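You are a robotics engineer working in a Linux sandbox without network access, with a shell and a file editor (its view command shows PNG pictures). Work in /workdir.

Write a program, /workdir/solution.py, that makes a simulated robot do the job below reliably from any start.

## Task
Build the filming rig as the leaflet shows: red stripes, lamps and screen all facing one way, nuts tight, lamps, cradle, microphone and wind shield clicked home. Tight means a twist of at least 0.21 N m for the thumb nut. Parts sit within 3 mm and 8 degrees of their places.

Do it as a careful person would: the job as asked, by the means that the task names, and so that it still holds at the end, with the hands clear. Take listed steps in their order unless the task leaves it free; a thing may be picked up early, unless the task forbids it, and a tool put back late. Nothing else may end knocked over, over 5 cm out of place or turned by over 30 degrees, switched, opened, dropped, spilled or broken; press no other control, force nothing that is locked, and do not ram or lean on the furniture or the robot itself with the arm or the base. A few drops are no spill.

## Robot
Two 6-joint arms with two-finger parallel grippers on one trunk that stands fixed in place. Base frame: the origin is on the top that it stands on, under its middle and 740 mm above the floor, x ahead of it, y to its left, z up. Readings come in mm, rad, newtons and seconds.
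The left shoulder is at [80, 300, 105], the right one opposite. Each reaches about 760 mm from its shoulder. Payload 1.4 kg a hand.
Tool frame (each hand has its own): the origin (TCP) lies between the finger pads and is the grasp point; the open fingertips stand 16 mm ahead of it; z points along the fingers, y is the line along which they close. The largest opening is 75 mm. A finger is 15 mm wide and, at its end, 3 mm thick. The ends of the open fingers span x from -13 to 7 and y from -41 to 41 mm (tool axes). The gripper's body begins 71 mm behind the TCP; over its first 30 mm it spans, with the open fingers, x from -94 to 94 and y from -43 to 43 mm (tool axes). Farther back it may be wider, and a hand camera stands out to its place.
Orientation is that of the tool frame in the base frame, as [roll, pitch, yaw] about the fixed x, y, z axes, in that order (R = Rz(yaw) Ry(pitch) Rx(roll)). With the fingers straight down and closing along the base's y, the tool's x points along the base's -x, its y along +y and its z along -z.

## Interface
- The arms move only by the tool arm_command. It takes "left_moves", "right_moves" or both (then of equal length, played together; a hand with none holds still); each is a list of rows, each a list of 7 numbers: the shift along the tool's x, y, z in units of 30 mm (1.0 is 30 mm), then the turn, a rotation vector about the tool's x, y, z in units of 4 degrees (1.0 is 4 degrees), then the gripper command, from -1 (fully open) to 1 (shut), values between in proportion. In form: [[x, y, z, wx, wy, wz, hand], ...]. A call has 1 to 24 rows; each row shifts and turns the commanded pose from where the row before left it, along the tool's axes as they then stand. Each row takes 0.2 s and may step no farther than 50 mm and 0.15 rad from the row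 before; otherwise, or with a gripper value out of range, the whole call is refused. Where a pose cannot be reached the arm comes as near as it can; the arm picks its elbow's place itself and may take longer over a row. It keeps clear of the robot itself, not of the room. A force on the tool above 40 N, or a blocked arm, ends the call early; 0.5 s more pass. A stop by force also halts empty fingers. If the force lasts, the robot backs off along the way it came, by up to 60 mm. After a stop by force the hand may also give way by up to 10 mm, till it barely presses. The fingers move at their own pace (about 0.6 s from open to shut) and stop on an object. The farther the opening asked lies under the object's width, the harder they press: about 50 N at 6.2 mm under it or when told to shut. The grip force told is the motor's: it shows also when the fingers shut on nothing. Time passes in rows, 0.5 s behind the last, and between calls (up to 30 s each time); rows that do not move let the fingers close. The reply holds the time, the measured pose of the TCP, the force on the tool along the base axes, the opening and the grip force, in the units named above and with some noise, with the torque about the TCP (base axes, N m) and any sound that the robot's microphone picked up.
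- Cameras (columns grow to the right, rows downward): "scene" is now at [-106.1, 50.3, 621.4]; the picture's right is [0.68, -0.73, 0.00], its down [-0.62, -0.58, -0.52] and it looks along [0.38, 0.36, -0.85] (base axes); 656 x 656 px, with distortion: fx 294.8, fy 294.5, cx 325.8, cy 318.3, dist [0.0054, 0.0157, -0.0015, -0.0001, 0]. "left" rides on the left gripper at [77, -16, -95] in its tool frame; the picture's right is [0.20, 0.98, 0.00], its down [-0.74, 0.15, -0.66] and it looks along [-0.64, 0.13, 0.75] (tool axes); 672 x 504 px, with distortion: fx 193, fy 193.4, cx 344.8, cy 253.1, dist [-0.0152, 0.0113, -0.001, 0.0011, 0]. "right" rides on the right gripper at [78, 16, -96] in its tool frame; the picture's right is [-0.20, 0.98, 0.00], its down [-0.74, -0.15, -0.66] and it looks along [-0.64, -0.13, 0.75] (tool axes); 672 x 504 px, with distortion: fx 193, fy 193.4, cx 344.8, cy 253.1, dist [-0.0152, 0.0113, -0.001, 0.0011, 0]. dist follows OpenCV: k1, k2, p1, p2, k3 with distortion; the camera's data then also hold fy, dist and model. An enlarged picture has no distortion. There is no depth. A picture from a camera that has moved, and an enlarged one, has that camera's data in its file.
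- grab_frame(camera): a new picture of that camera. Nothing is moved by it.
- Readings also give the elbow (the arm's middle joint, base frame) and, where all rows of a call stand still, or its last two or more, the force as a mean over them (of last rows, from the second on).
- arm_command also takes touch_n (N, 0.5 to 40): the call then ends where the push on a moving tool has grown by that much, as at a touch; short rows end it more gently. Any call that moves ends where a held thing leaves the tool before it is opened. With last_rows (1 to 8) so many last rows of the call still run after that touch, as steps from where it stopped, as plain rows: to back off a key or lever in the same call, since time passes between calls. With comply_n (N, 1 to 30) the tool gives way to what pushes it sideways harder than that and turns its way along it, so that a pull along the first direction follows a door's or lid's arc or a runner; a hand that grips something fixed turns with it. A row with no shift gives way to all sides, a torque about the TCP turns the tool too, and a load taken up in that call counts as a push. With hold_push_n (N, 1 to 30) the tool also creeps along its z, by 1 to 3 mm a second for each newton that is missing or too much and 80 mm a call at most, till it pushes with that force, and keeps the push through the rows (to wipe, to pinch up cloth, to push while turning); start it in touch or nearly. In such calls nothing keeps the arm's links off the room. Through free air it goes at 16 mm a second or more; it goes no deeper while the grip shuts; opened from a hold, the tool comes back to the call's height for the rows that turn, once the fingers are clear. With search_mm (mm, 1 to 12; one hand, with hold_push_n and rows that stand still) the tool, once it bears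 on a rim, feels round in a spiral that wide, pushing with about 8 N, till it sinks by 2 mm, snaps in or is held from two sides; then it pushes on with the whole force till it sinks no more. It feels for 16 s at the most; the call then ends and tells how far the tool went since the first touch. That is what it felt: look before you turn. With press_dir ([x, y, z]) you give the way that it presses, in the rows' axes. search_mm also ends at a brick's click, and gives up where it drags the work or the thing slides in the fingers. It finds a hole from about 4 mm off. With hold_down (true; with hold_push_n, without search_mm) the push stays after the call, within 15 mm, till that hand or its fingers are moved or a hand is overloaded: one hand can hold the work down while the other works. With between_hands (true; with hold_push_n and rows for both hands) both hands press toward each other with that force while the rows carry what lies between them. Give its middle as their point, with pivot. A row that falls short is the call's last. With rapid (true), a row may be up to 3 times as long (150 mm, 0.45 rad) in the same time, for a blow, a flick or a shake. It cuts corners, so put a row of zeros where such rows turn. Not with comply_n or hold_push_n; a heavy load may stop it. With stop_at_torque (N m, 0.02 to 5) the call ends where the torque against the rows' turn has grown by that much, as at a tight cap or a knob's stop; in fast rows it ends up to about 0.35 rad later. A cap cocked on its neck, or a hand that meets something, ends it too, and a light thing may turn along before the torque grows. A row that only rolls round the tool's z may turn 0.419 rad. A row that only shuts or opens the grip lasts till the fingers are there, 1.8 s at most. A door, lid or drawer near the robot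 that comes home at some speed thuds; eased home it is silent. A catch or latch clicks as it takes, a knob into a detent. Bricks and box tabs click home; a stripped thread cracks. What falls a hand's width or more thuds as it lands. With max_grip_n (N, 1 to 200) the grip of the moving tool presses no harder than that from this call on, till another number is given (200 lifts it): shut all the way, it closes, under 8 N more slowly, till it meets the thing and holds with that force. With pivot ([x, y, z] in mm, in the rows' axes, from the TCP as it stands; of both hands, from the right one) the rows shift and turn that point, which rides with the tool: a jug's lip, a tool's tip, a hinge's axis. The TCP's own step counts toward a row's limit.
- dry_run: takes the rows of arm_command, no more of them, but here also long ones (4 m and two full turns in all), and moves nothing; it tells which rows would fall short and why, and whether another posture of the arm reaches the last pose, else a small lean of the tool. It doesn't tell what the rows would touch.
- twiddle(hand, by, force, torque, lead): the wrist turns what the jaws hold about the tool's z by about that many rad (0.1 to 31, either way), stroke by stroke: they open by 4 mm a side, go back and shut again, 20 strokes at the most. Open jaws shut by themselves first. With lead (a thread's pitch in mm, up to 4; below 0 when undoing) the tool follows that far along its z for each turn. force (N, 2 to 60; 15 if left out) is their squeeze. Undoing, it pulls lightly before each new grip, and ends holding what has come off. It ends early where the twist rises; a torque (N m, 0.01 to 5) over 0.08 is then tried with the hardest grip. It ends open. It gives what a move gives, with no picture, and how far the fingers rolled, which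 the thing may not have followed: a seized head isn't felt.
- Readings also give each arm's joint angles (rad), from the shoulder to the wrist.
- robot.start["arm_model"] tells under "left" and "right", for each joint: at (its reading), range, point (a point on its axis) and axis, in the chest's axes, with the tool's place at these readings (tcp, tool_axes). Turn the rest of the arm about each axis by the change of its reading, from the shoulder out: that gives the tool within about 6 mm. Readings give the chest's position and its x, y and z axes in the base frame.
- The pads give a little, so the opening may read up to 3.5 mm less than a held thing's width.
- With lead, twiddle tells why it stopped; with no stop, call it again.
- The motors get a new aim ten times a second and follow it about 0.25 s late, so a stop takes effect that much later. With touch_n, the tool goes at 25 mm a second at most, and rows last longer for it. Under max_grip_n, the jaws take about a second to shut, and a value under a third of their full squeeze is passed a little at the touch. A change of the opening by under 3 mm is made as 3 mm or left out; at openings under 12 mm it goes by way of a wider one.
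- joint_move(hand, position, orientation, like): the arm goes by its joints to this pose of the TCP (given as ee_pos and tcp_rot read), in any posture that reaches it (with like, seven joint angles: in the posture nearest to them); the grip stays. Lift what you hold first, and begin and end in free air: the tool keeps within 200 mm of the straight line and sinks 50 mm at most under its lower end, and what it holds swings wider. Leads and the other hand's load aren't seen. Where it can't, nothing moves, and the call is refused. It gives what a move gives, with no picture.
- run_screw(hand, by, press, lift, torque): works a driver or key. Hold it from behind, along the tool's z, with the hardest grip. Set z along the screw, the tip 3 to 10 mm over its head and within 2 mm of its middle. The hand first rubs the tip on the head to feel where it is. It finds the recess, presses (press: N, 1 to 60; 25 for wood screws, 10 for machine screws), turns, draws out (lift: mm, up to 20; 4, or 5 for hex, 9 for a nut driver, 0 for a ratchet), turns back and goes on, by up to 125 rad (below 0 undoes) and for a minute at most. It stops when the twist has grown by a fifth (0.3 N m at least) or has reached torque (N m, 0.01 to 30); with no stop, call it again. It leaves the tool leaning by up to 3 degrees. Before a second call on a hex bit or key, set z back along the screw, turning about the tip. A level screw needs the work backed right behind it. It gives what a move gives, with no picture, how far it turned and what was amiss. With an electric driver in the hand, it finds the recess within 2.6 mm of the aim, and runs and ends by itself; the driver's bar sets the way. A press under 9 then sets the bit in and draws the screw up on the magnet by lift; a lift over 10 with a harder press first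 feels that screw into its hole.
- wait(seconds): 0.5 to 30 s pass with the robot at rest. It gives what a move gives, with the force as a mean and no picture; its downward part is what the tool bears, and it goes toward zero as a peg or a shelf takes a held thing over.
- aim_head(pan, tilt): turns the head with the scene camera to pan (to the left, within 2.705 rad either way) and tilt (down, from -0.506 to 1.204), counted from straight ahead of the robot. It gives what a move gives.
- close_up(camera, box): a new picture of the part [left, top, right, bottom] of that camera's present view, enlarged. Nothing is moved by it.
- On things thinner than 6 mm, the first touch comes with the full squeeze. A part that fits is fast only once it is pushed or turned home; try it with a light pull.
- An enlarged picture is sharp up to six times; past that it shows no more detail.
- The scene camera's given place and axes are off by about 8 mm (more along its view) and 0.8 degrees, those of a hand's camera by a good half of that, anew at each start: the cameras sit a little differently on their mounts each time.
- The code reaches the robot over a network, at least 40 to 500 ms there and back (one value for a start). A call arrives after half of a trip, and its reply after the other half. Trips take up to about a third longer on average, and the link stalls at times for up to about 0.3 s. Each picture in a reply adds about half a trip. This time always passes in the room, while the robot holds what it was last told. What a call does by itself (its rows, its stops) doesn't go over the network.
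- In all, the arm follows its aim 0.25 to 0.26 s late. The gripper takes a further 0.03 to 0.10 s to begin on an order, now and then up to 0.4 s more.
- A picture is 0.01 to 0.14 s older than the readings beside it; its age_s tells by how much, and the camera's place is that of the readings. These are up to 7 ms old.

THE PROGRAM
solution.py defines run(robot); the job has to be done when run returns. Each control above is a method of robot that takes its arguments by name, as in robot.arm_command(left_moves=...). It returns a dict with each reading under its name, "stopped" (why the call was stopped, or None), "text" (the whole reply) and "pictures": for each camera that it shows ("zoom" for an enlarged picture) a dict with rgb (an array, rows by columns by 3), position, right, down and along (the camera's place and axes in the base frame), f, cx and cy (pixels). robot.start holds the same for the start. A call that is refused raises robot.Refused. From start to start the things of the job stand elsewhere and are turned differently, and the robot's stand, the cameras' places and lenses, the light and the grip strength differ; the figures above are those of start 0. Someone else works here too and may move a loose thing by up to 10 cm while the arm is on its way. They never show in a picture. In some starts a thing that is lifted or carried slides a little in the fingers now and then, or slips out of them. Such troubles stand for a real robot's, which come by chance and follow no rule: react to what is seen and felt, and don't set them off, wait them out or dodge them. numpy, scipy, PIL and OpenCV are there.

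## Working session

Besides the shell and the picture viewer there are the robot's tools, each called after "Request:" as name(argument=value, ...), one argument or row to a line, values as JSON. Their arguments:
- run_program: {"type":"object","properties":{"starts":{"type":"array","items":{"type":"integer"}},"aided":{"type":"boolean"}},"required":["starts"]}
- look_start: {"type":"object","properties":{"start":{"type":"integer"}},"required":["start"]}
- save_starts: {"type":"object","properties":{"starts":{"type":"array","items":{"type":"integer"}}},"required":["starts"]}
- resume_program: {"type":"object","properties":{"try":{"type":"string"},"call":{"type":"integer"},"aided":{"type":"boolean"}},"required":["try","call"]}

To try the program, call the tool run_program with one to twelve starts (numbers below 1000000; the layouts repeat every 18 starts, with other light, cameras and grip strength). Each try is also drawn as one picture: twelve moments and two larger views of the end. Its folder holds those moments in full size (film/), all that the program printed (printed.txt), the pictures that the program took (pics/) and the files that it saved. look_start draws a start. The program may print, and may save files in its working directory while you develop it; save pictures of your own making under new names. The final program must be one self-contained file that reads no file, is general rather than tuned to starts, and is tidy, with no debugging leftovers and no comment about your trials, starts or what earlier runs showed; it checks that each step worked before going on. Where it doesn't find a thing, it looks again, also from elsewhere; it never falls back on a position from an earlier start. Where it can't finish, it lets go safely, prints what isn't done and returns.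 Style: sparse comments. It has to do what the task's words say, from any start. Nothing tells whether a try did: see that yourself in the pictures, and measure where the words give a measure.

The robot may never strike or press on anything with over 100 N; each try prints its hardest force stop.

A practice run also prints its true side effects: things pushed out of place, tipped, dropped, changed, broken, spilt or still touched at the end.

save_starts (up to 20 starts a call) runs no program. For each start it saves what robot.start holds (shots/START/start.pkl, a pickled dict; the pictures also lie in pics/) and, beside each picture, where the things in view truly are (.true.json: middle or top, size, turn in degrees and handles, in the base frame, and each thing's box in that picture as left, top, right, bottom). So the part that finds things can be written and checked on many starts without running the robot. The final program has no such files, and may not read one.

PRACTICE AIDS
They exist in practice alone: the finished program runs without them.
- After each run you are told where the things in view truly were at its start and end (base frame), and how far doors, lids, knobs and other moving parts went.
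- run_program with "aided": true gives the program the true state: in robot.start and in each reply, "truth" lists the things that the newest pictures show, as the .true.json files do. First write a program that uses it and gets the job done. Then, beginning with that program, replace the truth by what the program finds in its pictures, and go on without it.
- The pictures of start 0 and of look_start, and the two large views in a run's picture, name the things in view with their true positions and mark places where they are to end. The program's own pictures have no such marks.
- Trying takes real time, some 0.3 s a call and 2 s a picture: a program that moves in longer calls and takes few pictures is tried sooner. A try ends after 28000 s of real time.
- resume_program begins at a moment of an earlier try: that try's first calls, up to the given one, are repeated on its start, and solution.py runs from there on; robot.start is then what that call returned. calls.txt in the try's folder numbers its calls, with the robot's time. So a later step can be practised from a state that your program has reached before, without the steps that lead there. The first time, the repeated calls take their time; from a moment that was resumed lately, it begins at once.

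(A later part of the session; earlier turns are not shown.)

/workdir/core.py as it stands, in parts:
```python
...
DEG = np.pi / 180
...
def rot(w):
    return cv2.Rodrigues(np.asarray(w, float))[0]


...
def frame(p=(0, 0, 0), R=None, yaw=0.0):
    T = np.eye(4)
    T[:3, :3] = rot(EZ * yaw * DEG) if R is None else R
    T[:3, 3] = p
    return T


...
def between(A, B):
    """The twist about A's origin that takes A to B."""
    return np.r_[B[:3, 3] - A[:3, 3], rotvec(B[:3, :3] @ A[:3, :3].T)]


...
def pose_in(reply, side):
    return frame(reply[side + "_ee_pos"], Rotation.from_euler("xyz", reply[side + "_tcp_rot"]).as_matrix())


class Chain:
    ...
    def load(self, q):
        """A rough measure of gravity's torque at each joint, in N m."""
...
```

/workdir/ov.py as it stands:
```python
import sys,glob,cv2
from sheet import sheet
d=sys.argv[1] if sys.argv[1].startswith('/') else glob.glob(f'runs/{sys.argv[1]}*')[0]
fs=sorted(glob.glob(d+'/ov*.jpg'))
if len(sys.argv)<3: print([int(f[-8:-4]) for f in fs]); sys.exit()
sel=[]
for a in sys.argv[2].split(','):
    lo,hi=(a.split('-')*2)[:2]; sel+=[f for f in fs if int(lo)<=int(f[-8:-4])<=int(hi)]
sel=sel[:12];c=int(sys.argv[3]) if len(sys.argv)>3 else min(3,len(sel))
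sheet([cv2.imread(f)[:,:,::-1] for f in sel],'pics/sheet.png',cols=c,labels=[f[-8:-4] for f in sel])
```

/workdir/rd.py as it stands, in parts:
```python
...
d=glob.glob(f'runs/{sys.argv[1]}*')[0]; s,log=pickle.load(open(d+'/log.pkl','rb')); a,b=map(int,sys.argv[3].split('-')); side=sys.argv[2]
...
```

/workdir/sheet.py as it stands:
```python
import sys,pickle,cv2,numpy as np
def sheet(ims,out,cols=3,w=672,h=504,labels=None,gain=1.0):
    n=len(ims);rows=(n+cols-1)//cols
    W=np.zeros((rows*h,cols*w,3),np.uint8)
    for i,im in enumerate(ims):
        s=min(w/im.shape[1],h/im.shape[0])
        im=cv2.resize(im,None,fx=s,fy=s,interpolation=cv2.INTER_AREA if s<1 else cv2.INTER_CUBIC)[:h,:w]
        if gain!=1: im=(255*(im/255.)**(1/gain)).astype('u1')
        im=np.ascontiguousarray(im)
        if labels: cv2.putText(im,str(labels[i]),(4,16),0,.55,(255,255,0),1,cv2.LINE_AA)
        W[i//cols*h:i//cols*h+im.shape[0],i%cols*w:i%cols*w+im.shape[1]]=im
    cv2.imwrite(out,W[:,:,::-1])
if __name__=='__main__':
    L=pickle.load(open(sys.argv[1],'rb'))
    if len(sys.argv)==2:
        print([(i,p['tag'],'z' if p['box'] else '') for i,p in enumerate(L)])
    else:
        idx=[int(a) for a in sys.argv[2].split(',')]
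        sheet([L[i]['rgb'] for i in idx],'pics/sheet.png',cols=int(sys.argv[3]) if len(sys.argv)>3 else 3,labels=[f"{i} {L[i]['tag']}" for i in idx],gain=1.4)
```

```bash
cd /workdir; awk '/14 filter done/{f=1} f' runs/031_start1007/dev.txt | grep -v "fit \|agreement" | cut -c1-175 | head -75
```

```text
== [913] t=1406 14 filter done
  [916] t1416 make_way/travel2/travel at [240. 599. 181.] F [-1.  0.  0.] gap 56.0 0.2
  [919] t1422 look_from_above/travel2/travel at [207. -83. 205.] F [1. 1. 1.] gap 74.9 0.0
   [921] find lamp tray True [194. -17.  -0.] 11 0.4s
  [923] t1430 look_from_above/travel2/travel at [268.   7. 205.] F [-2. -1. -2.] gap 74.9 0.0
  [927] t1440 look_from_above/travel2/travel at [254. 103. 207.] F [-2. -5. -4.] gap 74.9 0.1
  [931] t1448 look_from_above/travel2/travel at [183. 104. 203.] F [-1. -5. -4.] gap 74.9 0.2
  [935] t1454 make_way/travel2/travel at [184. 104. 251.] F [1. 4. 3.] gap 74.9 0.2
  [937] t1461 make_way/travel2/travel at [ 410. -299.  150.] F [ 1. -1.  1.] gap 74.9 0.0
  [940] t1466 approach/travel2/travel at [126. 675. 104.] F [ 0. -2. -0.] gap 24.0 0.0
  [943] t1468 pick/move/follow at [124. 677.  98.] F [ 0. -0. -0.] gap 24.0 0.0
  [946] t1471 seize/move/follow at [123. 678.  74.] F [1. 0. 1.] gap 24.0 0.1
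  [949] t1474 settle/move/follow at [124. 676.  67.] F [0. 4. 1.] gap 24.0 0.0
  [951] t1476 settle/move/follow at [123. 677.  67.] F [ 0. -3.  0.] gap 24.0 0.1
  [953] t1478 pick/seize/grip at [123. 677.  67.] F [-0.  0. -0.] gap 8.3 50.4
  [954] t1480 rise/move/follow at [124. 679. 100.] F [ 0. -2. -2.] gap 8.3 49.9
== [956] t=1481 travel
  [959] t1492 hand_over/travel2/travel at [395. 101. 157.] F [ 1. -0. -2.] gap 8.3 49.6
  [963] t1500 hand_over/travel2/travel at [285. -49. 182.] F [1. 0. 1.] gap 24.3 0.1
  [966] t1504 settle/move/follow at [312. -23. 156.] F [ 0. -0.  1.] gap 24.3 0.1
  [969] t1507 settle/move/follow at [327.  -9. 145.] F [-2. -2. -1.] gap 24.3 0.1
  [972] t1510 seize/move/follow at [350.  20. 140.] F [-1. -1.  0.] gap 24.3 0.0
  [975] t1512 settle/move/follow at [353.  23. 139.] F [-0. -1. -0.] gap 24.3 0.0
  [977] t1514 hand_over/seize/grip at [353.  23. 139.] F [-1. -0.  0.] gap 8.3 49.7
  [978] t1516 ready_hand/hand_over/grip at [397. 100. 164.] F [-2.  1. -2.] gap 20.2 0.7
  [979] t1518 draw_back/move/follow at [379. 105. 195.] F [ 0.  0. -0.] gap 20.2 0.1
  [983] t1527 make_way/travel2/travel at [241. 600. 181.] F [-0. -1. -1.] gap 20.2 0.0
== [985] t=1528 travel
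  [987] t1535 approach/travel2/travel at [193. 237. 273.] F [ 0. -2. -3.] gap 8.3 50.2 OFF [-0.2 -5.6 80.8] [-2.2  0.1 -0.2]
== [989] t=1536 travel
   [991] STOP stopped in row 3 (right hand): the arm was blocked; the commanded pose is now the measured one
  [992] t1541 approach/travel2/travel at [193. 232. 208.] F [ 1.  0. -0.] gap 8.3 49.9 OFF [  0.1 -14.3  11.4] [-6.4  1.2 -1. ] stops so far: 1
Trouble with the phone: stopped in row 3 (right hand): the arm was blocked; the commanded pose is now the measured one.
== [992] t=1541 phone trouble
  [993] t1543 rise/move/follow at [193. 226. 237.] F [-0. -2. -3.] gap 8.3 49.8 OFF [ -0.9 -23.1  38.7] [-8.8  1.7 -1.3] stops so far: 1
  [995] t1546 rise/move/follow at [192. 225. 255.] F [ 1. -0. -2.] gap 8.3 50.2 OFF [ -1.6 -25.6  55.5] [-9.9  2.1 -1.4] stops so far: 1
== [996] t=1547 travel
  [998] t1550 approach/travel2/travel at [195. 243. 275.] F [2. 6. 1.] gap 8.3 50.2 OFF [ 1.5  1.3 82.9] [-1.5  0.4 -0. ] stops so far: 1
== [1000] t=1551 travel
   [1002] STOP stopped in row 3 (right hand): the arm was blocked; the commanded pose is now the measured one
  [1003] t1556 approach/travel2/travel at [193. 229. 212.] F [-0.  0. -2.] gap 8.3 50.2 OFF [ -0.4 -16.8  16.7] [-5.6  1.3 -1. ] stops so far: 2
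Trouble with the phone: stopped in row 3 (right hand): the arm was blocked; the commanded pose is now the measured one.
== [1003] t=1556 phone trouble
  [1004] t1558 rise/move/follow at [193. 223. 236.] F [-0.  1. -1.] gap 8.3 50.1 OFF [ -1.  -26.   38.4] [-8.4  2.1 -1.2] stops so far: 2
  [1006] t1560 rise/move/follow at [194. 221. 252.] F [ 0. -0. -2.] gap 8.3 50.0 OFF [  0.  -28.2  53.4] [-9.3  2.1 -1.5] stops so far: 2
== [1007] t=1561 travel
   [1009] STOP stopped in row 3 (right hand): the arm was blocked; the commanded pose is now the measured one
  [1010] t1566 approach/travel2/travel at [192. 232. 244.] F [-0. -2. -2.] gap 8.3 49.6 OFF [ -2.9 -16.   46.9] [-7.7  2.3 -0.5] stops so far: 3
== [1010] t=1566 travel
  [1012] t1568 approach/travel2/travel at [194. 235. 218.] F [1. 3. 0.] gap 8.3 49.9 OFF [ 0.5 -9.  23.5] [-4.1  1.1 -0.7] stops so far: 3
  [1015] t1571 line_up/move/follow at [193. 239. 225.] F [ 1.  5. -0.] gap 8.3 49.3 OFF [-0.5 -2.  33.6] [-1.4  0.3 -0.1] stops so far: 3
   [1019] STOP stopped in row 1 (right hand): the arm was blocked; the commanded pose is now the measured one
  [1020] t1576 line_up/move/follow at [193. 232. 207.] F [1. 2. 0.] gap 8.3 50.3 OFF [ -0.5 -11.4  12.6] [-4.3  1.  -0.7] stops so far: 4
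Trouble with the phone: stopped in row 1 (right hand): the arm was blocked; the commanded pose is now the measured one.
== [1020] t=1576 phone trouble
  [1021] t1579 rise/move/follow at [194. 226. 230.] F [-1.  0. -4.] gap 8.3 49.7 OFF [  0.5 -21.3  32.4] [-7.2  1.7 -1.1] stops so far: 4
  [1023] t1581 rise/move/follow at [193. 225. 253.] F [-0.  0. -1.] gap 8.3 49.7 OFF [ -0.8 -23.   55.2] [-7.9  2.  -1.1] stops so far: 4
== [1024] t=1582 travel
   [1026] STOP stopped in row 3 (right hand): the arm was blocked; the commanded pose is now the measured one
  [1027] t1586 approach/travel2/travel at [192. 231. 245.] F [ 1.  2. -0.] gap 8.3 50.3 OFF [ -3.5 -17.3  46.9] [-7.9  2.4 -0.4] stops so far: 5
== [1027] t=1586 travel
   [1029] STOP stopped in row 3 (right hand): the arm was blocked; the commanded pose is now the measured one
  [1030] t1591 approach/travel2/travel at [193. 233. 207.] F [-2. -2. -0.] gap 8.3 49.5 OFF [ -0.9 -12.1  11.4] [-5.7  1.6 -0.5] stops so far: 6
Trouble with the phone: stopped in row 3 (right hand): the arm was blocked; the commanded pose is now the measured one.
== [1030] t=1591 phone trouble
  [1031] t1593 rise/move/follow at [194. 226. 236.] F [-1. -2. -5.] gap 8.3 50.0 OFF [ -0.8 -22.5  37.1] [-8.7  2.3 -0.9] stops so far: 6
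  [1033] t1595 rise/move/follow at [193. 226. 251.] F [ 1. -1. -2.] gap 8.3 49.7 OFF [ -2.2 -23.3  52.1] [-9.5  2.6 -0.8] stops so far: 6
== [1034] t=1596 travel
  [1036] t1599 approach/travel2/travel at [196. 240. 276.] F [-1. -3. -5.] gap 8.3 49.8 OFF [ 3.2 -0.7 84.5] [-1.4  0.1 -0.6] stops so far: 6
== [1038] t=1600 travel
   [1040] STOP stopped in row 3 (right hand): the arm was blocked; the commanded pose is now the measured one
  [1041] t1605 approach/travel2/travel at [194. 231. 211.] F [-1. -2. -3.] gap 8.3 49.7 OFF [  0.9 -14.4  14.8] [-5.7  1.1 -0.9] stops so far: 7
Trouble with the phone: stopped in row 3 (right hand): the arm was blocked; the commanded pose is now the measured one.
== [1041] t=1605 phone trouble
  [1042] t1607 rise/move/follow at [193. 225. 233.] F [-2. -5. -6.] gap 8.3 50.0 OFF [ -1.3 -23.7  34.9] [-8.8  1.9 -1.1] stops so far: 7
```

```bash
cd /workdir; cat rd.py; cat > /tmp/t33.py <<'E'
import sys; sys.path.insert(0,'/workdir')
from dev import *
st,log=pickle.load(open(f'runs/{sys.argv[1]}/log.pkl','rb')); side=sys.argv[2]; a,b=map(int,sys.argv[3].split('-')); cmd=None
for n in range(a,b+1):
    k,kw,r=log[n-1]
    if k=='joint_move' and kw['hand']==side: cmd=frame(kw['position'],Rotation.from_euler('xyz',kw['orientation']).as_matrix())
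    rows=kw.get(side+'_moves',[]); path=[]
    for row in rows:
        if cmd is not None: cmd=cmd@frame(np.array(row[:3])*30,rot(np.array(row[3:6])*4*DEG)); path.append(cmd[:3,3].round())
    if side+'_ee_pos' in r and cmd is not None:
        T=pose_in(r,side); d=between(cmd,T); print(n,k[:5],len(rows),'cmd',cmd[:3,3].round(),'miss',d[:3].round(1),(d[3:]/DEG).round(1),'q',(np.array(r[side+'_joint angles'])[[0,1,3,4,5,6]]/DEG).round(1),(r['stopped'] or '')[:40],*(path if r['stopped'] else []))
E
python3 /tmp/t33.py 031_start1007 right 986-1020
```

```text
import sys,glob,pickle,numpy as np
np.set_printoptions(precision=2,suppress=True,linewidth=190)
d=glob.glob(f'runs/{sys.argv[1]}*')[0]; s,log=pickle.load(open(d+'/log.pkl','rb')); a,b=map(int,sys.argv[3].split('-')); side=sys.argv[2]
for n,(k,kw,r) in enumerate(log,1):
    if a<=n<=b and side+'_ee_pos' in r and k!='wait':
        ex=[l[:150] for l in r['text'].split('\n') if l and not l.startswith(('left_','right_','chest','head','time','left joints','right joints','truth'))]
        print(n,k,len(kw.get(side+'_moves',[])),np.round(kw.get('position',[])),np.round(r[side+'_ee_pos']),np.round(np.degrees(r[side+'_joint angles'])).astype(int),np.round(r[side+'_force']),*ex)
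986 joint 0 cmd [344.  35. 179.] miss [ -0.9  -3.2 -11.2] [-1.6  1.5 -0.2] q [ 52.3  -7.5 141.9 -37.   91.1 -23.4] 
987 arm_c 17 cmd [181. 252. 332.] miss [  1.7  -2.9 -18.6] [-3.1  0.8 -0.5] q [72.9 20.6 64.9 23.3 73.6 -4. ] 
988 wait 0 cmd [181. 252. 332.] miss [  1.7  -3.  -18.4] [-3.   0.8 -0.4] q [72.9 20.6 64.9 23.3 73.5 -4. ] 
990 joint 0 cmd [181. 252. 332.] miss [  1.6  -2.9 -18.3] [-3.   0.8 -0.4] q [72.9 20.6 64.9 23.3 73.5 -4. ] 
991 arm_c 3 cmd [179. 255. 297.] miss [  2.3  -5.2 -39.7] [-7.1  1.7 -1.1] q [73.2 19.4 77.7 14.2 74.2 -3.7] stopped in row 3 (right hand): the arm w [181. 253. 320.] [180. 255. 305.] [179. 255. 297.]
992 joint 0 cmd [182. 250. 257.] miss [ 0.  -2.4 -9.1] [-1.6  0.4 -0.3] q [73.2 19.7 77.9 15.4 74.5 -3.7] 
993 arm_c 7 cmd [182. 246. 293.] miss [ -0.1  -4.1 -16.7] [-2.5  0.6 -0.3] q [73.1 21.8 66.5 27.2 74.7 -3.8] 
994 wait 0 cmd [182. 246. 293.] miss [ -0.1  -4.1 -16.6] [-2.5  0.6 -0.3] q [73.1 21.8 66.5 27.2 74.7 -3.8] 
995 arm_c 2 cmd [182. 245. 308.] miss [ -0.3  -3.8 -14.4] [-2.8  0.7 -0.3] q [73.  24.  58.4 34.2 74.7 -3.7] 
996 wait 0 cmd [182. 245. 308.] miss [ -0.3  -3.7 -14.5] [-2.8  0.7 -0.3] q [73.  24.  58.3 34.2 74.7 -3.7] 
997 joint 0 cmd [182. 245. 308.] miss [ -0.3  -3.7 -14.5] [-2.8  0.7 -0.3] q [73.  24.  58.3 34.2 74.7 -3.7] 
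998 arm_c 3 cmd [182. 254. 341.] miss [  1.9   0.2 -24.6] [-4.   1.1 -0.3] q [72.8 22.  63.  23.1 73.2 -3.7] 
999 wait 0 cmd [182. 254. 341.] miss [  1.6   0.2 -24.8] [-4.1  1.  -0.5] q [72.8 22.  63.1 23.2 73.3 -3.8] 
1001 joint 0 cmd [182. 254. 341.] miss [  1.4  -0.  -25.1] [-4.1  1.  -0.3] q [72.9 21.9 63.2 23.1 73.3 -3.8] 
1002 arm_c 3 cmd [182. 253. 305.] miss [  0.2  -5.  -38.7] [-6.7  1.7 -0.8] q [72.9 18.4 78.3 13.  73.9 -3.5] stopped in row 3 (right hand): the arm w [183. 256. 329.] [183. 254. 313.] [182. 253. 305.]
1003 joint 0 cmd [182. 248. 266.] miss [  0.6  -4.  -12.8] [-2.5  0.7 -0.5] q [72.9 18.7 78.7 14.9 74.4 -3.5] 
1004 arm_c 5 cmd [183. 243. 293.] miss [  0.   -4.4 -17. ] [-2.8  0.8 -0.1] q [72.7 20.6 68.5 26.1 74.5 -3.5] 
1005 wait 0 cmd [183. 243. 293.] miss [ -0.4  -4.2 -17.2] [-2.8  0.7 -0.3] q [72.8 20.6 68.5 26.1 74.5 -3.6] 
1006 arm_c 2 cmd [183. 241. 308.] miss [  0.9  -4.  -16.5] [-2.8  0.7 -0.4] q [72.7 22.4 61.7 32.  74.6 -3.6] 
1007 wait 0 cmd [183. 241. 308.] miss [ -0.1  -3.8 -16.4] [-2.8  0.7 -0.4] q [72.8 22.4 61.7 32.  74.7 -3.6] 
1008 joint 0 cmd [183. 241. 308.] miss [  0.   -3.8 -16.4] [-2.8  0.7 -0.4] q [72.8 22.4 61.7 32.  74.7 -3.6] 
1009 arm_c 3 cmd [183. 254. 342.] miss [  1.1  -3.7 -41.5] [-7.4  2.1 -0.8] q [72.8 22.6 62.8 26.2 73.8 -3.6] stopped in row 3 (right hand): the arm w [184. 245. 315.] [183. 251. 333.] [183. 254. 342.]
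1010 joint 0 cmd [184. 251. 301.] miss [ -1.9  -3.5 -16.7] [-2.9  1.   0.1] q [72.9 23.  63.8 27.9 73.7 -3.5] 
1011 joint 0 cmd [184. 251. 301.] miss [ -1.2  -3.8 -16.3] [-2.8  0.9 -0. ] q [72.8 22.9 63.8 27.9 73.7 -3.5] 
1012 arm_c 3 cmd [182. 252. 282.] miss [  1.1  -2.5 -23.7] [-4.1  1.2 -0.6] q [72.9 19.3 77.9 13.6 73.9 -3.5] 
1013 wait 0 cmd [182. 252. 282.] miss [  1.1  -2.5 -24.1] [-4.1  1.2 -0.5] q [72.9 19.3 77.9 13.6 73.9 -3.6] 
1015 arm_c 2 cmd [182. 253. 291.] miss [  0.5  -1.5 -23.3] [-4.3  1.2 -0.4] q [72.9 18.4 79.4 10.2 73.4 -3.8] 
1016 wait 0 cmd [182. 253. 291.] miss [  0.6  -1.4 -23.9] [-4.2  1.2 -0.4] q [72.9 18.5 79.4 10.2 73.3 -3.7] 
1019 arm_c 1 cmd [181. 252. 294.] miss [  0.7  -4.7 -40.4] [-7.2  1.9 -0.9] q [72.9 17.4 83.6  7.5 73.8 -3.5] stopped in row 1 (right hand): the arm w [181. 252. 294.]
1020 joint 0 cmd [182. 248. 253.] miss [-0.3 -1.8 -3.9] [-0.9  0.4 -0.2] q [72.9 17.4 83.7  8.3 73.9 -3.3] 
```

```bash
cd /workdir; awk '/14 filter done/{f=1} f' runs/031_start1001/dev.txt | grep -v "fit base\|fit phone tray" | cut -c1-165 | head -75; python3 ov.py 031_start1001 | tr ',' '\n' | awk '$1>900 && $1<1010' | tr -d '\n'
```

```text
== [904] t=1522 14 filter done
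  [907] t1534 approach/travel2/travel at [136. 699. 156.] F [ 0. -2.  0.] gap 24.8 0.1
  [908] t1536 approach/travel2/travel at [141. 730. 109.] F [0. 0. 0.] gap 24.8 0.0
  [911] t1539 pick/move/follow at [141. 731.  94.] F [1. 0. 0.] gap 24.8 0.2
   [913] agreement phone 0.71
   [913] fit phone+0 0.59 moved [-0. -0.  0.] 0.0deg 0.1s
   [913] agreement phone 0.72
  [914] t1543 seize/move/follow at [142. 730.  66.] F [1. 2. 1.] gap 24.8 0.2
   [916] agreement phone 0.59
   [916] fit phone+0 0.57 moved [-0.1 -0.6  0.2] 0.4deg 0.1s
   [916] agreement phone 0.62
  [917] t1546 settle/move/follow at [142. 730.  61.] F [-0.  1.  0.] gap 24.8 0.1
  [919] t1549 pick/seize/grip at [142. 730.  60.] F [-0.  1.  1.] gap 8.3 56.9
  [920] t1551 rise/move/follow at [141. 726.  83.] F [-0.  0. -3.] gap 8.3 56.8
  [922] t1553 rise/move/follow at [140. 724.  91.] F [ 0.  2. -1.] gap 8.3 56.9
   [924] fit phone+0 0.75 moved [ 1.  -2.5  1.4] 1.6deg 0.1s
== [924] t=1555 travel
  [926] t1563 approach/travel2/travel at [252. 483. 439.] F [-0.  0. -3.] gap 8.3 57.4
  [927] t1566 approach/travel2/travel at [193. 428. 247.] F [ 1.  0. -0.] gap 8.3 57.4 OFF [-0.5  3.8 57.3] [ 0.9 -5.5 -0.5]
   [929] fit phone+0 0.72 moved [ 0.4 -0.3  0. ] 0.3deg 0.2s
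  [930] t1570 line_up/move/follow at [193. 425. 232.] F [-1.  1. -3.] gap 8.3 57.1 OFF [-1.6 -0.4 42.3] [-0.1 -3.7 -0.1]
   [932] fit phone+0 0.74 moved [ 0.1 -0.1  0.1] 0.1deg 0.2s
   [933] fit phone+0 0.44 moved [ 0. -0.  0.] 0.0deg 0.9s
  [934] t1576 line_up/move/follow at [195. 425. 229.] F [-2.  1. -2.] gap 8.3 57.2 OFF [ 0.1  0.1 39.5] [ 0.3 -3.5  0. ]
   [936] fit phone+0 0.75 moved [ 0.1  0.  -0. ] 0.1deg 0.1s
   [937] fit phone+0 0.43 moved [ 0. -0.  0.] 0.0deg 1.0s
  [938] t1581 line_up/move/follow at [196. 425. 225.] F [ 1. -1. -2.] gap 8.3 56.4 OFF [ 0.2 -0.3 35.5] [-0.2 -2.9  0.2]
  [940] t1584 lower/move/follow at [200. 426. 214.] F [-1.  0. -1.] gap 8.3 57.4 OFF [ 1.6  0.9 24.5] [ 0.2 -0.3 -0.1]
  [941] t1586 lower/move/follow at [200. 426. 208.] F [0. 0. 2.] gap 8.3 56.7 OFF [ 2.3  1.5 17.7] [ 0.8 -0.4 -0.1]
  [942] t1590 set_in/lower/follow at [200. 428. 207.] F [ 0. -1.  3.] gap 8.3 57.0 OFF [ 2.3  4.3 16.7] [ 1.5 -1.   0. ]
  [943] t1595 set_in/lower/follow at [200. 428. 207.] F [ 1. -1.  5.] gap 8.3 56.9 OFF [ 2.2  3.8 16.6] [ 1.5 -0.8  0.3]
  [944] t1599 set_in/lower/follow at [200. 428. 207.] F [ 0. -1.  4.] gap 8.3 56.8 OFF [ 2.4  3.8 16.6] [ 1.5 -0.8  0.2]
  [945] t1601 line_up/move/follow at [197. 426. 228.] F [ 1. -1. -1.] gap 8.3 57.5 OFF [ 1.8  1.1 38.8] [ 0.1 -3.5  0.2]
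   [947] fit phone+0 0.73 moved [ 0.   0.2 -0.1] 0.1deg 0.2s
   [948] fit phone+0 0.45 moved [ 0. -0.  0.] 0.0deg 0.9s
  [949] t1606 line_up/move/follow at [195. 426. 227.] F [ 2. -0. -0.] gap 8.3 56.9 OFF [-0.3  0.7 37.9] [ 0.2 -3.   0.2]
   [951] fit phone+0 0.74 moved [ 0.  -0.1  0. ] 0.1deg 0.2s
   [952] fit phone+0 0.40 moved [0. 0. 0.] 0.0deg 0.9s
  [953] t1612 line_up/move/follow at [196. 425. 227.] F [-0.  1. -2.] gap 8.3 57.0 OFF [ 0.2  0.5 37.9] [ 0.2 -2.8  0.1]
  [955] t1615 lower/move/follow at [197. 425. 226.] F [-0. -0.  9.] gap 8.3 56.8 OFF [ 0.3  0.7 36.4] [ 1.  -1.7 -0.7]
  [956] t1619 set_in/lower/follow at [199. 424. 219.] F [-1.  1.  0.] gap 8.3 56.6 OFF [ 2.  -1.  29.9] [-0.  -1.  -0.4]
  [957] t1621 lower/move/follow at [200. 425. 209.] F [-0.  0.  1.] gap 8.3 57.2 OFF [ 2.1 -0.8 19.5] [-0.4 -0.4 -0.3]
  [958] t1623 lower/move/follow at [199. 426. 207.] F [-0. -2.  5.] gap 8.3 56.8 OFF [ 2.2  2.2 16.9] [ 1.3 -1.9 -0.2]
  [959] t1627 set_in/lower/follow at [201. 428. 206.] F [0. 0. 5.] gap 8.3 57.2 OFF [ 3.5  4.5 16.4] [ 1.7 -1.3 -0.2]
  [960] t1631 set_in/lower/follow at [200. 427. 207.] F [ 1. -1.  5.] gap 8.3 57.1 OFF [ 3.2  3.9 16.5] [ 1.8 -1.4 -0.1]
  [961] t1636 set_in/lower/follow at [200. 429. 206.] F [ 0. -2.  5.] gap 8.3 57.0 OFF [ 3.1  5.6 16. ] [ 2.1 -1.4 -0.1]
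  [962] t1638 line_up/move/follow at [196. 426. 227.] F [ 0. -1. -4.] gap 8.3 56.7 OFF [ 0.3  1.1 37.1] [ 0.1 -3.1 -0.4]
   [964] fit phone+0 0.74 moved [-0.  -0.2  0.1] 0.2deg 0.2s
   [965] fit phone+0 0.42 moved [0. 0. 0.] 0.0deg 1.0s
  [966] t1643 line_up/move/follow at [195. 426. 227.] F [2. 1. 0.] gap 8.3 57.3 OFF [-0.3  0.3 38. ] [-0.3 -2.9  0. ]
   [968] fit phone+0 0.74 moved [ 0.  -0.1  0. ] 0.0deg 0.2s
   [969] fit phone+0 0.40 moved [0. 0. 0.] 0.0deg 0.9s
  [970] t1648 line_up/move/follow at [196. 426. 227.] F [-0.  2. -1.] gap 8.3 56.8 OFF [-0.8  0.6 37.7] [ 0.  -2.1 -0.2]
  [972] t1651 lower/move/follow at [197. 426. 227.] F [-1.  0.  9.] gap 8.3 57.3 OFF [ 0.1  1.8 37. ] [ 1.  -1.5 -0.5]
  [973] t1656 set_in/lower/follow at [196. 426. 226.] F [-0. -1.  5.] gap 8.3 57.2 OFF [-0.6  1.6 36.8] [ 0.7 -1.8 -0. ]
  [974] t1660 set_in/lower/follow at [196. 425. 226.] F [-1.  0.  6.] gap 8.3 57.2 OFF [-0.6  0.7 36.7] [ 0.6 -1.3 -0.1]
  [975] t1664 set_in/lower/follow at [198. 426. 220.] F [-0.  1. -1.] gap 8.3 57.1 OFF [ 1.4  1.  30.3] [-0.1 -1.   0.5]
  [976] t1666 lower/move/follow at [200. 426. 209.] F [ 0.  1. -1.] gap 8.3 56.9 OFF [ 1.9  0.7 19.8] [-0.1 -0.4  0.3]
  [977] t1668 lower/move/follow at [198. 428. 207.] F [ 1. -1.  4.] gap 8.3 56.8 OFF [ 1.7  4.2 17.2] [ 1.3 -1.6  0.3]
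  [978] t1672 set_in/lower/follow at [199. 430. 207.] F [-1. -0.  3.] gap 8.3 56.7 OFF [ 2.3  5.7 17.1] [ 1.4 -1.2  0.2]
  [979] t1676 set_in/lower/follow at [199. 428. 207.] F [ 1. -0.  5.] gap 8.3 56.3 OFF [ 1.6  4.3 17. ] [ 1.4 -1.1  0.4]
  [980] t1681 set_in/lower/follow at [199. 429. 207.] F [ 1. -1.  4.] gap 8.3 57.2 OFF [ 1.9  5.  16.8] [ 1.5 -0.9  0.3]
  [981] t1683 line_up/move/follow at [194. 424. 228.] F [ 0. -1. -2.] gap 8.3 57.1 OFF [-1.1 -1.2 38.9] [ 0.3 -3.3  0.4]
   [983] fit phone+0 0.75 moved [-0.  -0.2  0.1] 0.2deg 0.2s
   [984] fit phone+0 0.41 moved [0. 0. 0.] 0.0deg 0.9s
  [985] t1688 line_up/move/follow at [195. 423. 228.] F [ 0.  1. -1.] gap 8.3 56.7 OFF [-0.3 -2.1 38.8] [-0.2 -3.  -0.1]
   [987] fit phone+0 0.74 moved [ 0.  -0.1  0. ] 0.1deg 0.2s
   [988] fit phone+0 0.40 moved [0. 0. 0.] 0.0deg 0.9s
  [989] t1694 line_up/move/follow at [197. 423. 226.] F [ 0.  0. -2.] gap 8.3 57.2 OFF [ 0.7 -1.9 36.3] [-0.  -2.5 -0.1]
  [991] t1697 lower/move/follow at [199. 422. 216.] F [ 1.  0. -1.] gap 8.3 57.0 OFF [ 2.1 -2.7 26.7] [ 0.1 -0.9 -0.1]
  [992] t1698 lower/move/follow at [199. 423. 207.] F [ 1.  0. -0.] gap 8.3 57.1 OFF [ 1.7 -2.5 17.9] [-0.  -0.6 -0.1]
  [993] t1700 lower/move/follow at [200. 423. 198.] F [ 0.  0. -1.] gap 8.3 56.4 OFF [ 2.6 -2.8  8.6] [-0.1 -0.6 -0. ]
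  [994] t1702 lower/move/follow at [199. 421. 193.] F [0. 1. 4.] gap 8.3 56.9 OFF [ 1.6 -3.7  3.6] [ 0.4 -1.3  0.5]
  [995] t1706 set_in/lower/follow at [199. 422. 192.] F [-0.  0.  5.] gap 8.3 57.2 OFF [ 1.6 -3.3  3. ] [-0.  -1.2  0.4]
  [996] t1707 set_in/move/follow at [199. 422. 192.] F [-2.  0.  4.] gap 8.3 57.0 OFF [ 1.4 -3.4  2.8] [-0.1 -0.9  0.6]
 903 904 910 913 916 924 929 932 933 936 937 947 948 951 952 964 965 968 969 983 984 987 988 1001 1002 1006
```

```bash
cd /workdir; ls; wc -l src/*.py; cmp core.py solution.py && echo same; cmp core.py old/core_030.py && echo same030
```

```text
__pycache__
build.sh
bundle.pkl
bundle.py
cams.pkl
core.py
dev.py
devlib.py
ed.py
fallen.py
find_t.py
fing.pkl
geo.py
kin.py
knock.py
lay.py
old
ov.py
ph.py
pics
plan_t.py
pv.py
rd.py
rep.py
rest_t.py
runs
sheet.py
shots
solution.py
sp.py
src
st.py
start0
stiff.py
t1.py
t10.py
t11.py
t12.py
t13.py
t14.py
t15.py
t16.py
t17.py
t18.py
t19.py
t2.py
t20.py
t21.py
t3.py
t4.py
t5.py
t6.py
t7.py
t8.py
t9.py
tr.py
tru.py
up.py
upv.py
viz.py
    81 src/10_math.py
   162 src/20_shape.py
   133 src/25_models.py
   155 src/30_vision.py
    84 src/40_arm.py
   223 src/50_world.py
   269 src/55_motion.py
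   167 src/60_eye.py
   264 src/65_grasp.py
   106 src/66_scan.py
   265 src/68_scene.py
   481 src/70_task.py
  2390 total
same
same030
```

```bash
cd /workdir; cat src/55_motion.py
```

```text
class Trouble(Exception):
    """A step that did not work."""


class Lost(Trouble):
    """A thing that no search has found."""


def tool_pose(point, heading, tilt):
    """Fingers down, leaning by tilt toward the heading; the camera is on the side behind."""
    return frame(point, rot(EZ * heading * DEG) @ rot(-EY * tilt * DEG) @ np.diag([-1.0, 1, -1]))


def cloud(bodies, T):
    """Points on the skin of some bodies, in the frame T."""
    return np.vstack([apply(inv(T) @ b.pose, b.shape.skin) for b in bodies])


class Obstacles:
    def __init__(self, bodies, T=frame()):
        self.items = []
        for b in bodies:
            corners = apply(inv(T), b.corners)
            self.items.append((inv(b.pose) @ T, b.shape, corners.min(0), corners.max(0)))

    def gap(self, points, most=20.0, table=True):
        """The least distance of some points from these bodies and the table."""
        lo, hi = points.min(0), points.max(0)
        most = min(most, lo[2]) if table else most
        for T, shape, low, high in self.items:
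            reach = max(most, 0)
            if (lo < high + reach).all() and (hi > low - reach).all():
                near = ((points > low - reach) & (points < high + reach)).all(1)
                most = min(most, shape.distance(apply(T, points[near]), reach))
        return most


class Arm(Limb):
    """Moves a tool to true poses, as far as the arm's errors are known.

    The joints are springs, so the arm presses by aiming its joints past a target posture.
    """
    STIFFNESS = np.array([80.0, 80, 80, 10, 10, 10])

    def __init__(self, robot, world, side):
        super().__init__(world, Chain(robot.start, side), side)
        self.robot, self.hand, self.width, self.grasp, self.heard = robot, -1.0, 0, None, ""
        self.take(robot.start)
        self.rest()
        self.home = tool_pose(self.chain.foot + (350, 0, 150), 0, 10)
        self.errand, self.snags = self.pose, []     # the pose it last set out for, and those that have led to trouble

    @property
    def pose(self):
        return self.tool.pose

    @property
    def holds(self):
        return self.squeeze > 1.5 and self.gap > 0.4 * self.width > 0

    def bearing(self, point):
        return np.arctan2(*(point - self.chain.foot)[1::-1]) / DEG

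    def rest(self):
        """Takes it that the command is where the tool is."""
        self.aim, self.target, self.trim, self.lead = self.read, self.q, np.zeros(6), np.zeros(6)

    def take(self, reply):
        self.reply, self.read, self.gap = reply, pose_in(reply, self.side), reply[self.side + "_finger_gap"]
        self.squeeze = reply[self.side + "_grasp_force"]
        self.heard += str(reply.get("heard", ""))
        self.update(self.read, reply[self.side + "_joint angles"])
        self.open_to(self.gap)
        self.settled = False

    def pause(self):
        """Reads the arm anew once it has stopped creeping."""
        if not self.settled:
            self.take(self.robot.wait(seconds=0.5))
            self.settled = True

    def play(self, postures, **options):
        rows = []
        for T in self.chain.forward(np.reshape(postures, (-1, 6)))[0]:
            T = twisted(T, self.trim, T[:3, 3])
            start, twist = self.aim, between(self.aim, T)
            n = int(max(norm(twist[:3]) / 48, norm(twist[3:]) / 0.145)) + 1
            for k in range(n):
                step = inv(self.aim) @ twisted(start, twist * (k + 1) / n, start[:3, 3])
                rows.append([float(v) for v in (*step[:3, 3] / 30, *rotvec(step[:3, :3]) / (4 * DEG), self.hand)])
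                self.aim = self.aim @ step
            self.aim = T
        for i in range(0, len(rows), 24):
            try:
                self.take(self.robot.arm_command(**{self.side + "_moves": rows[i:i + 24]}, **options))
                reason = "it has slipped out" if self.width and not self.holds else self.reply["stopped"]
            except self.robot.Refused as refusal:
                reason = f"refused: {refusal}"
            if reason:
                self.rest()
                self.sync()
                raise Trouble(reason)

    def sync(self):
        """Sets the robot's command to the aim anew, since rows only count from the command."""
        angles = Rotation.from_matrix(self.aim[:3, :3]).as_euler("xyz")
        with suppress(self.robot.Refused):
            self.take(self.robot.joint_move(hand=self.side, position=self.aim[:3, 3].tolist(), orientation=angles.tolist(),
                                            like=list(self.reply[self.side + "_joint angles"])))

    def aim_fingers(self, gap):
        self.hand = float(np.clip(1 - gap / 37.5, -1, 1))

    def grip(self, gap, width=0, force=200):
        """Sets the opening; a width is that of a part to be held. A light grip is slow to shut."""
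        self.aim_fingers(gap)
        self.width = 0
        with suppress(Trouble):
            self.play([self.target + self.lead] * (1 if force == 200 else 18), max_grip_n=force)
        self.width, self.trim = width, np.zeros(6)

    def twist(self, axis, point):
        """The torque in N m that the joints' springs bring to bear about an axis; friction takes some."""
        turned = twisted(self.tool_at(self.target), np.r_[0, 0, 0, axis * DEG], point)
        way = (self.joints_for(turned, self.target)[0] - self.target) / DEG
        return self.STIFFNESS * (self.target + self.lead - self.q) @ way

    def follow(self, poses, push=0.0, at=None, **options):
        """Goes through poses close to each other, and ends pressing down at a point with a force."""
        q = self.joints_for(poses, self.target)
        if not np.isfinite(q).all():
            raise Trouble("a pose is out of reach")
        T, points, axes = self.chain.forward(q[-1] + self.bend(q[-1]))
        torque = (np.cross((T[:3, 3] if at is None else at) - points, -EZ * push / 1000) * axes).sum(1)
        lead = torque / self.STIFFNESS
        steps = max(len(q), int(np.abs(lead - self.lead).max() / (2 * DEG)) + 1)
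        q = q[np.minimum(np.arange(steps), len(q) - 1)] + np.linspace(self.lead, lead, steps + 1)[1:]
        self.target, self.lead = q[-1] - lead, lead
        self.play(q, **options)

    def move(self, goal, step=10.0, **options):
        start = self.tool_at(self.target)
        twist = between(start, goal)
        n = int(max(norm(twist[:3]) / step, norm(twist[3:]) / (step * 0.006))) + 1
        self.follow([twisted(start, twist * (k + 1) / n, start[:3, 3]) for k in range(n)], **options)

    def learn(self, most=14.0):
        """Makes up, from the next move on, for what sag and friction have left of a free move."""
        self.pause()
        miss = between(self.read, self.chain.forward(self.target)[0])
        if norm(miss[:3]) > most:
            raise Trouble("something is in the hand's way")
        self.trim = self.trim + 0.7 * miss

    def settle(self, goal, within=0.6, tries=3):
        for _ in range(tries):
            self.move(goal)
            self.learn()
            if norm(between(self.pose, goal)[:3]) < within:
                break

    def travel(self, goal, wary=False):
        """Goes by the joints to a pose, around all that is known to stand in the way."""
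        end, self.errand = self.joints_for(goal)[0], goal
        if self.chain.room(end) < 0:
            raise Trouble("a pose is out of reach")
        path = (wary or self.side == "right") and self.route(self.q, end, 35) or self.route(self.q, end, 14)
        if not path:
            raise Trouble("there is no clear way for the arm")
        legs = [[]]
        for a, b in pairwise(path):
            n = int(1.5 * self.length(a, b) / 36) + 2
            if len(legs[-1]) + n > 24:
                legs.append([])
            t = np.arange(1, n + 1) / n
            legs[-1] += list(a + np.outer(t * t * (3 - 2 * t), b - a))
        self.sync()
        self.target, self.lead = end, np.zeros(6)
        for leg in filter(len, legs):
            self.play(leg)
        self.learn(25)

    def rise(self, by):
        goal = shifted(self.pose, by * EZ)
        self.move(self.leaned(goal, goal[:3, 3]), step=6)

    def draw_back(self, by):
        self.move(self.pose @ frame(-by * EZ), step=6)

    def leaned(self, pose, pivot, axis=None, room=1.5):
        """The pose, leaned outward about a point as far as the wrist needs to reach it."""
        outward = np.cross(pose[:3, 3] - self.chain.foot, EZ)
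        axis = unit(outward if axis is None else axis * (axis @ outward))
        poses = [twisted(pose, np.r_[0, 0, 0, axis * lean * DEG], pivot) for lean in np.r_[0:6:0.5, 6:25]]
        rooms = self.chain.room(self.joints_for(poses))
        return poses[np.argmax(rooms >= min(room, rooms.max()))]

    @cache
    def opened(self, gap):
        """The bare hand at an opening, in the tool's frame: points on its skin, and its solids."""
        hand = [self.tool, self.camera, *self.fingers]
        self.open_to(min(75, gap))
        points, solids = cloud(hand, self.pose), Obstacles(hand, self.pose)
        self.open_to(self.gap)
        return points, solids

    def surroundings(self):
        """Points on the hand and its load, in the tool's frame, and all else that is known."""
        carried = self.world.family(self.tool)
        return cloud(carried, self.pose), Obstacles([b for b in self.world.known() if b not in carried])

    def clearance(self, pose):
        points, room = self.surroundings()
        return room.gap(apply(pose, points))

    def length(self, a, b):
        """How far the tool goes between two postures, with a turn of one radian as 260 mm."""
        T = self.chain.forward(np.linspace(a, b, 9))[0]
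        turns = norm(rotvec(T[1:, :3, :3] @ T[:-1, :3, :3].swapaxes(1, 2)), axis=1)
        return 8 * max(norm(np.diff(T[:, :3, 3], axis=0), axis=1).max(), 260 * turns.max())

    def above(self, q):
        """Ways up or back from a posture, each a list of postures; the tool leans out where it must."""
        T = self.tool_at(q)
        out = unit((T[:3, 3] - self.chain.foot) * (1, 1, 0))
        backs = self.joints_for([T @ frame(-back * EZ) for back in (60, 120)], q)
        backs = [[b] for b in backs[self.chain.room(backs) > 1]]
        ways = [[]]
        for rise in (20, 50, 90, 140, 200):
            poses = [twisted(T, np.r_[rise * EZ + away * out, np.cross(out, EZ) * lean * DEG], T[:3, 3])
                     for away, lean in ((0, 0), (0, 8), (15, 8), (0, 16), (25, 16), (10, 25), (50, 25), (30, 35), (80, 35), (80, 50))]
            found = self.joints_for(poses, q)
            found = found[(self.chain.room(found) > 1) & (self.chain.self_gap(found) > 4)]
            if len(found):
                ways += [way + [found[0]] for way in ways[:3]]
        return ways + backs + [back + way for back in backs for way in ways[1:] if len(way) == 1][-3:]

    def route(self, start, end, margin):
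        points, room = self.surroundings()
        ends = self.tool_at(np.array([start, end]))
        tight = np.array([room.gap(apply(T, points), margin + 6) for T in ends]) - 2.5

        @cache
        def slack(a, b):
            q = np.linspace(a, b, int(self.length(a, b) / 10) + 2)
            least = min(0, self.chain.self_gap(q).min() - min(2, self.chain.self_gap(np.array([start, end])).min()))
            for T in self.tool_at(q):
                away, gap = norm(ends[:, :3, 3] - T[:3, 3], axis=1), room.gap(apply(T, points), margin)
                least = min(least, gap - min(margin, *(tight + 0.12 * away)) if gap > min(0, *tight + 1) else -7)
                if least < -6:
                    break
            return least

        paths = [[start, *up, *down[::-1], end] for up in self.above(start) for down in self.above(end)]
        paths.sort(key=lambda path: norm(np.diff(path, axis=0) * (1, 1, 1, 0.6, 0.4, 0.2), axis=1).sum() + 0.05 * len(path))
        best = -6, None
        for path in paths:
            least = 0
            for a, b in sorted(pairwise(map(tuple, path)), key=lambda leg: norm(np.subtract(*leg))):
                least = min(least, slack(a, b))
                if least <= best[0]:
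                    break
            if least > best[0]:
                best = least, path
            if least == 0:
                break
        return best[1]
```

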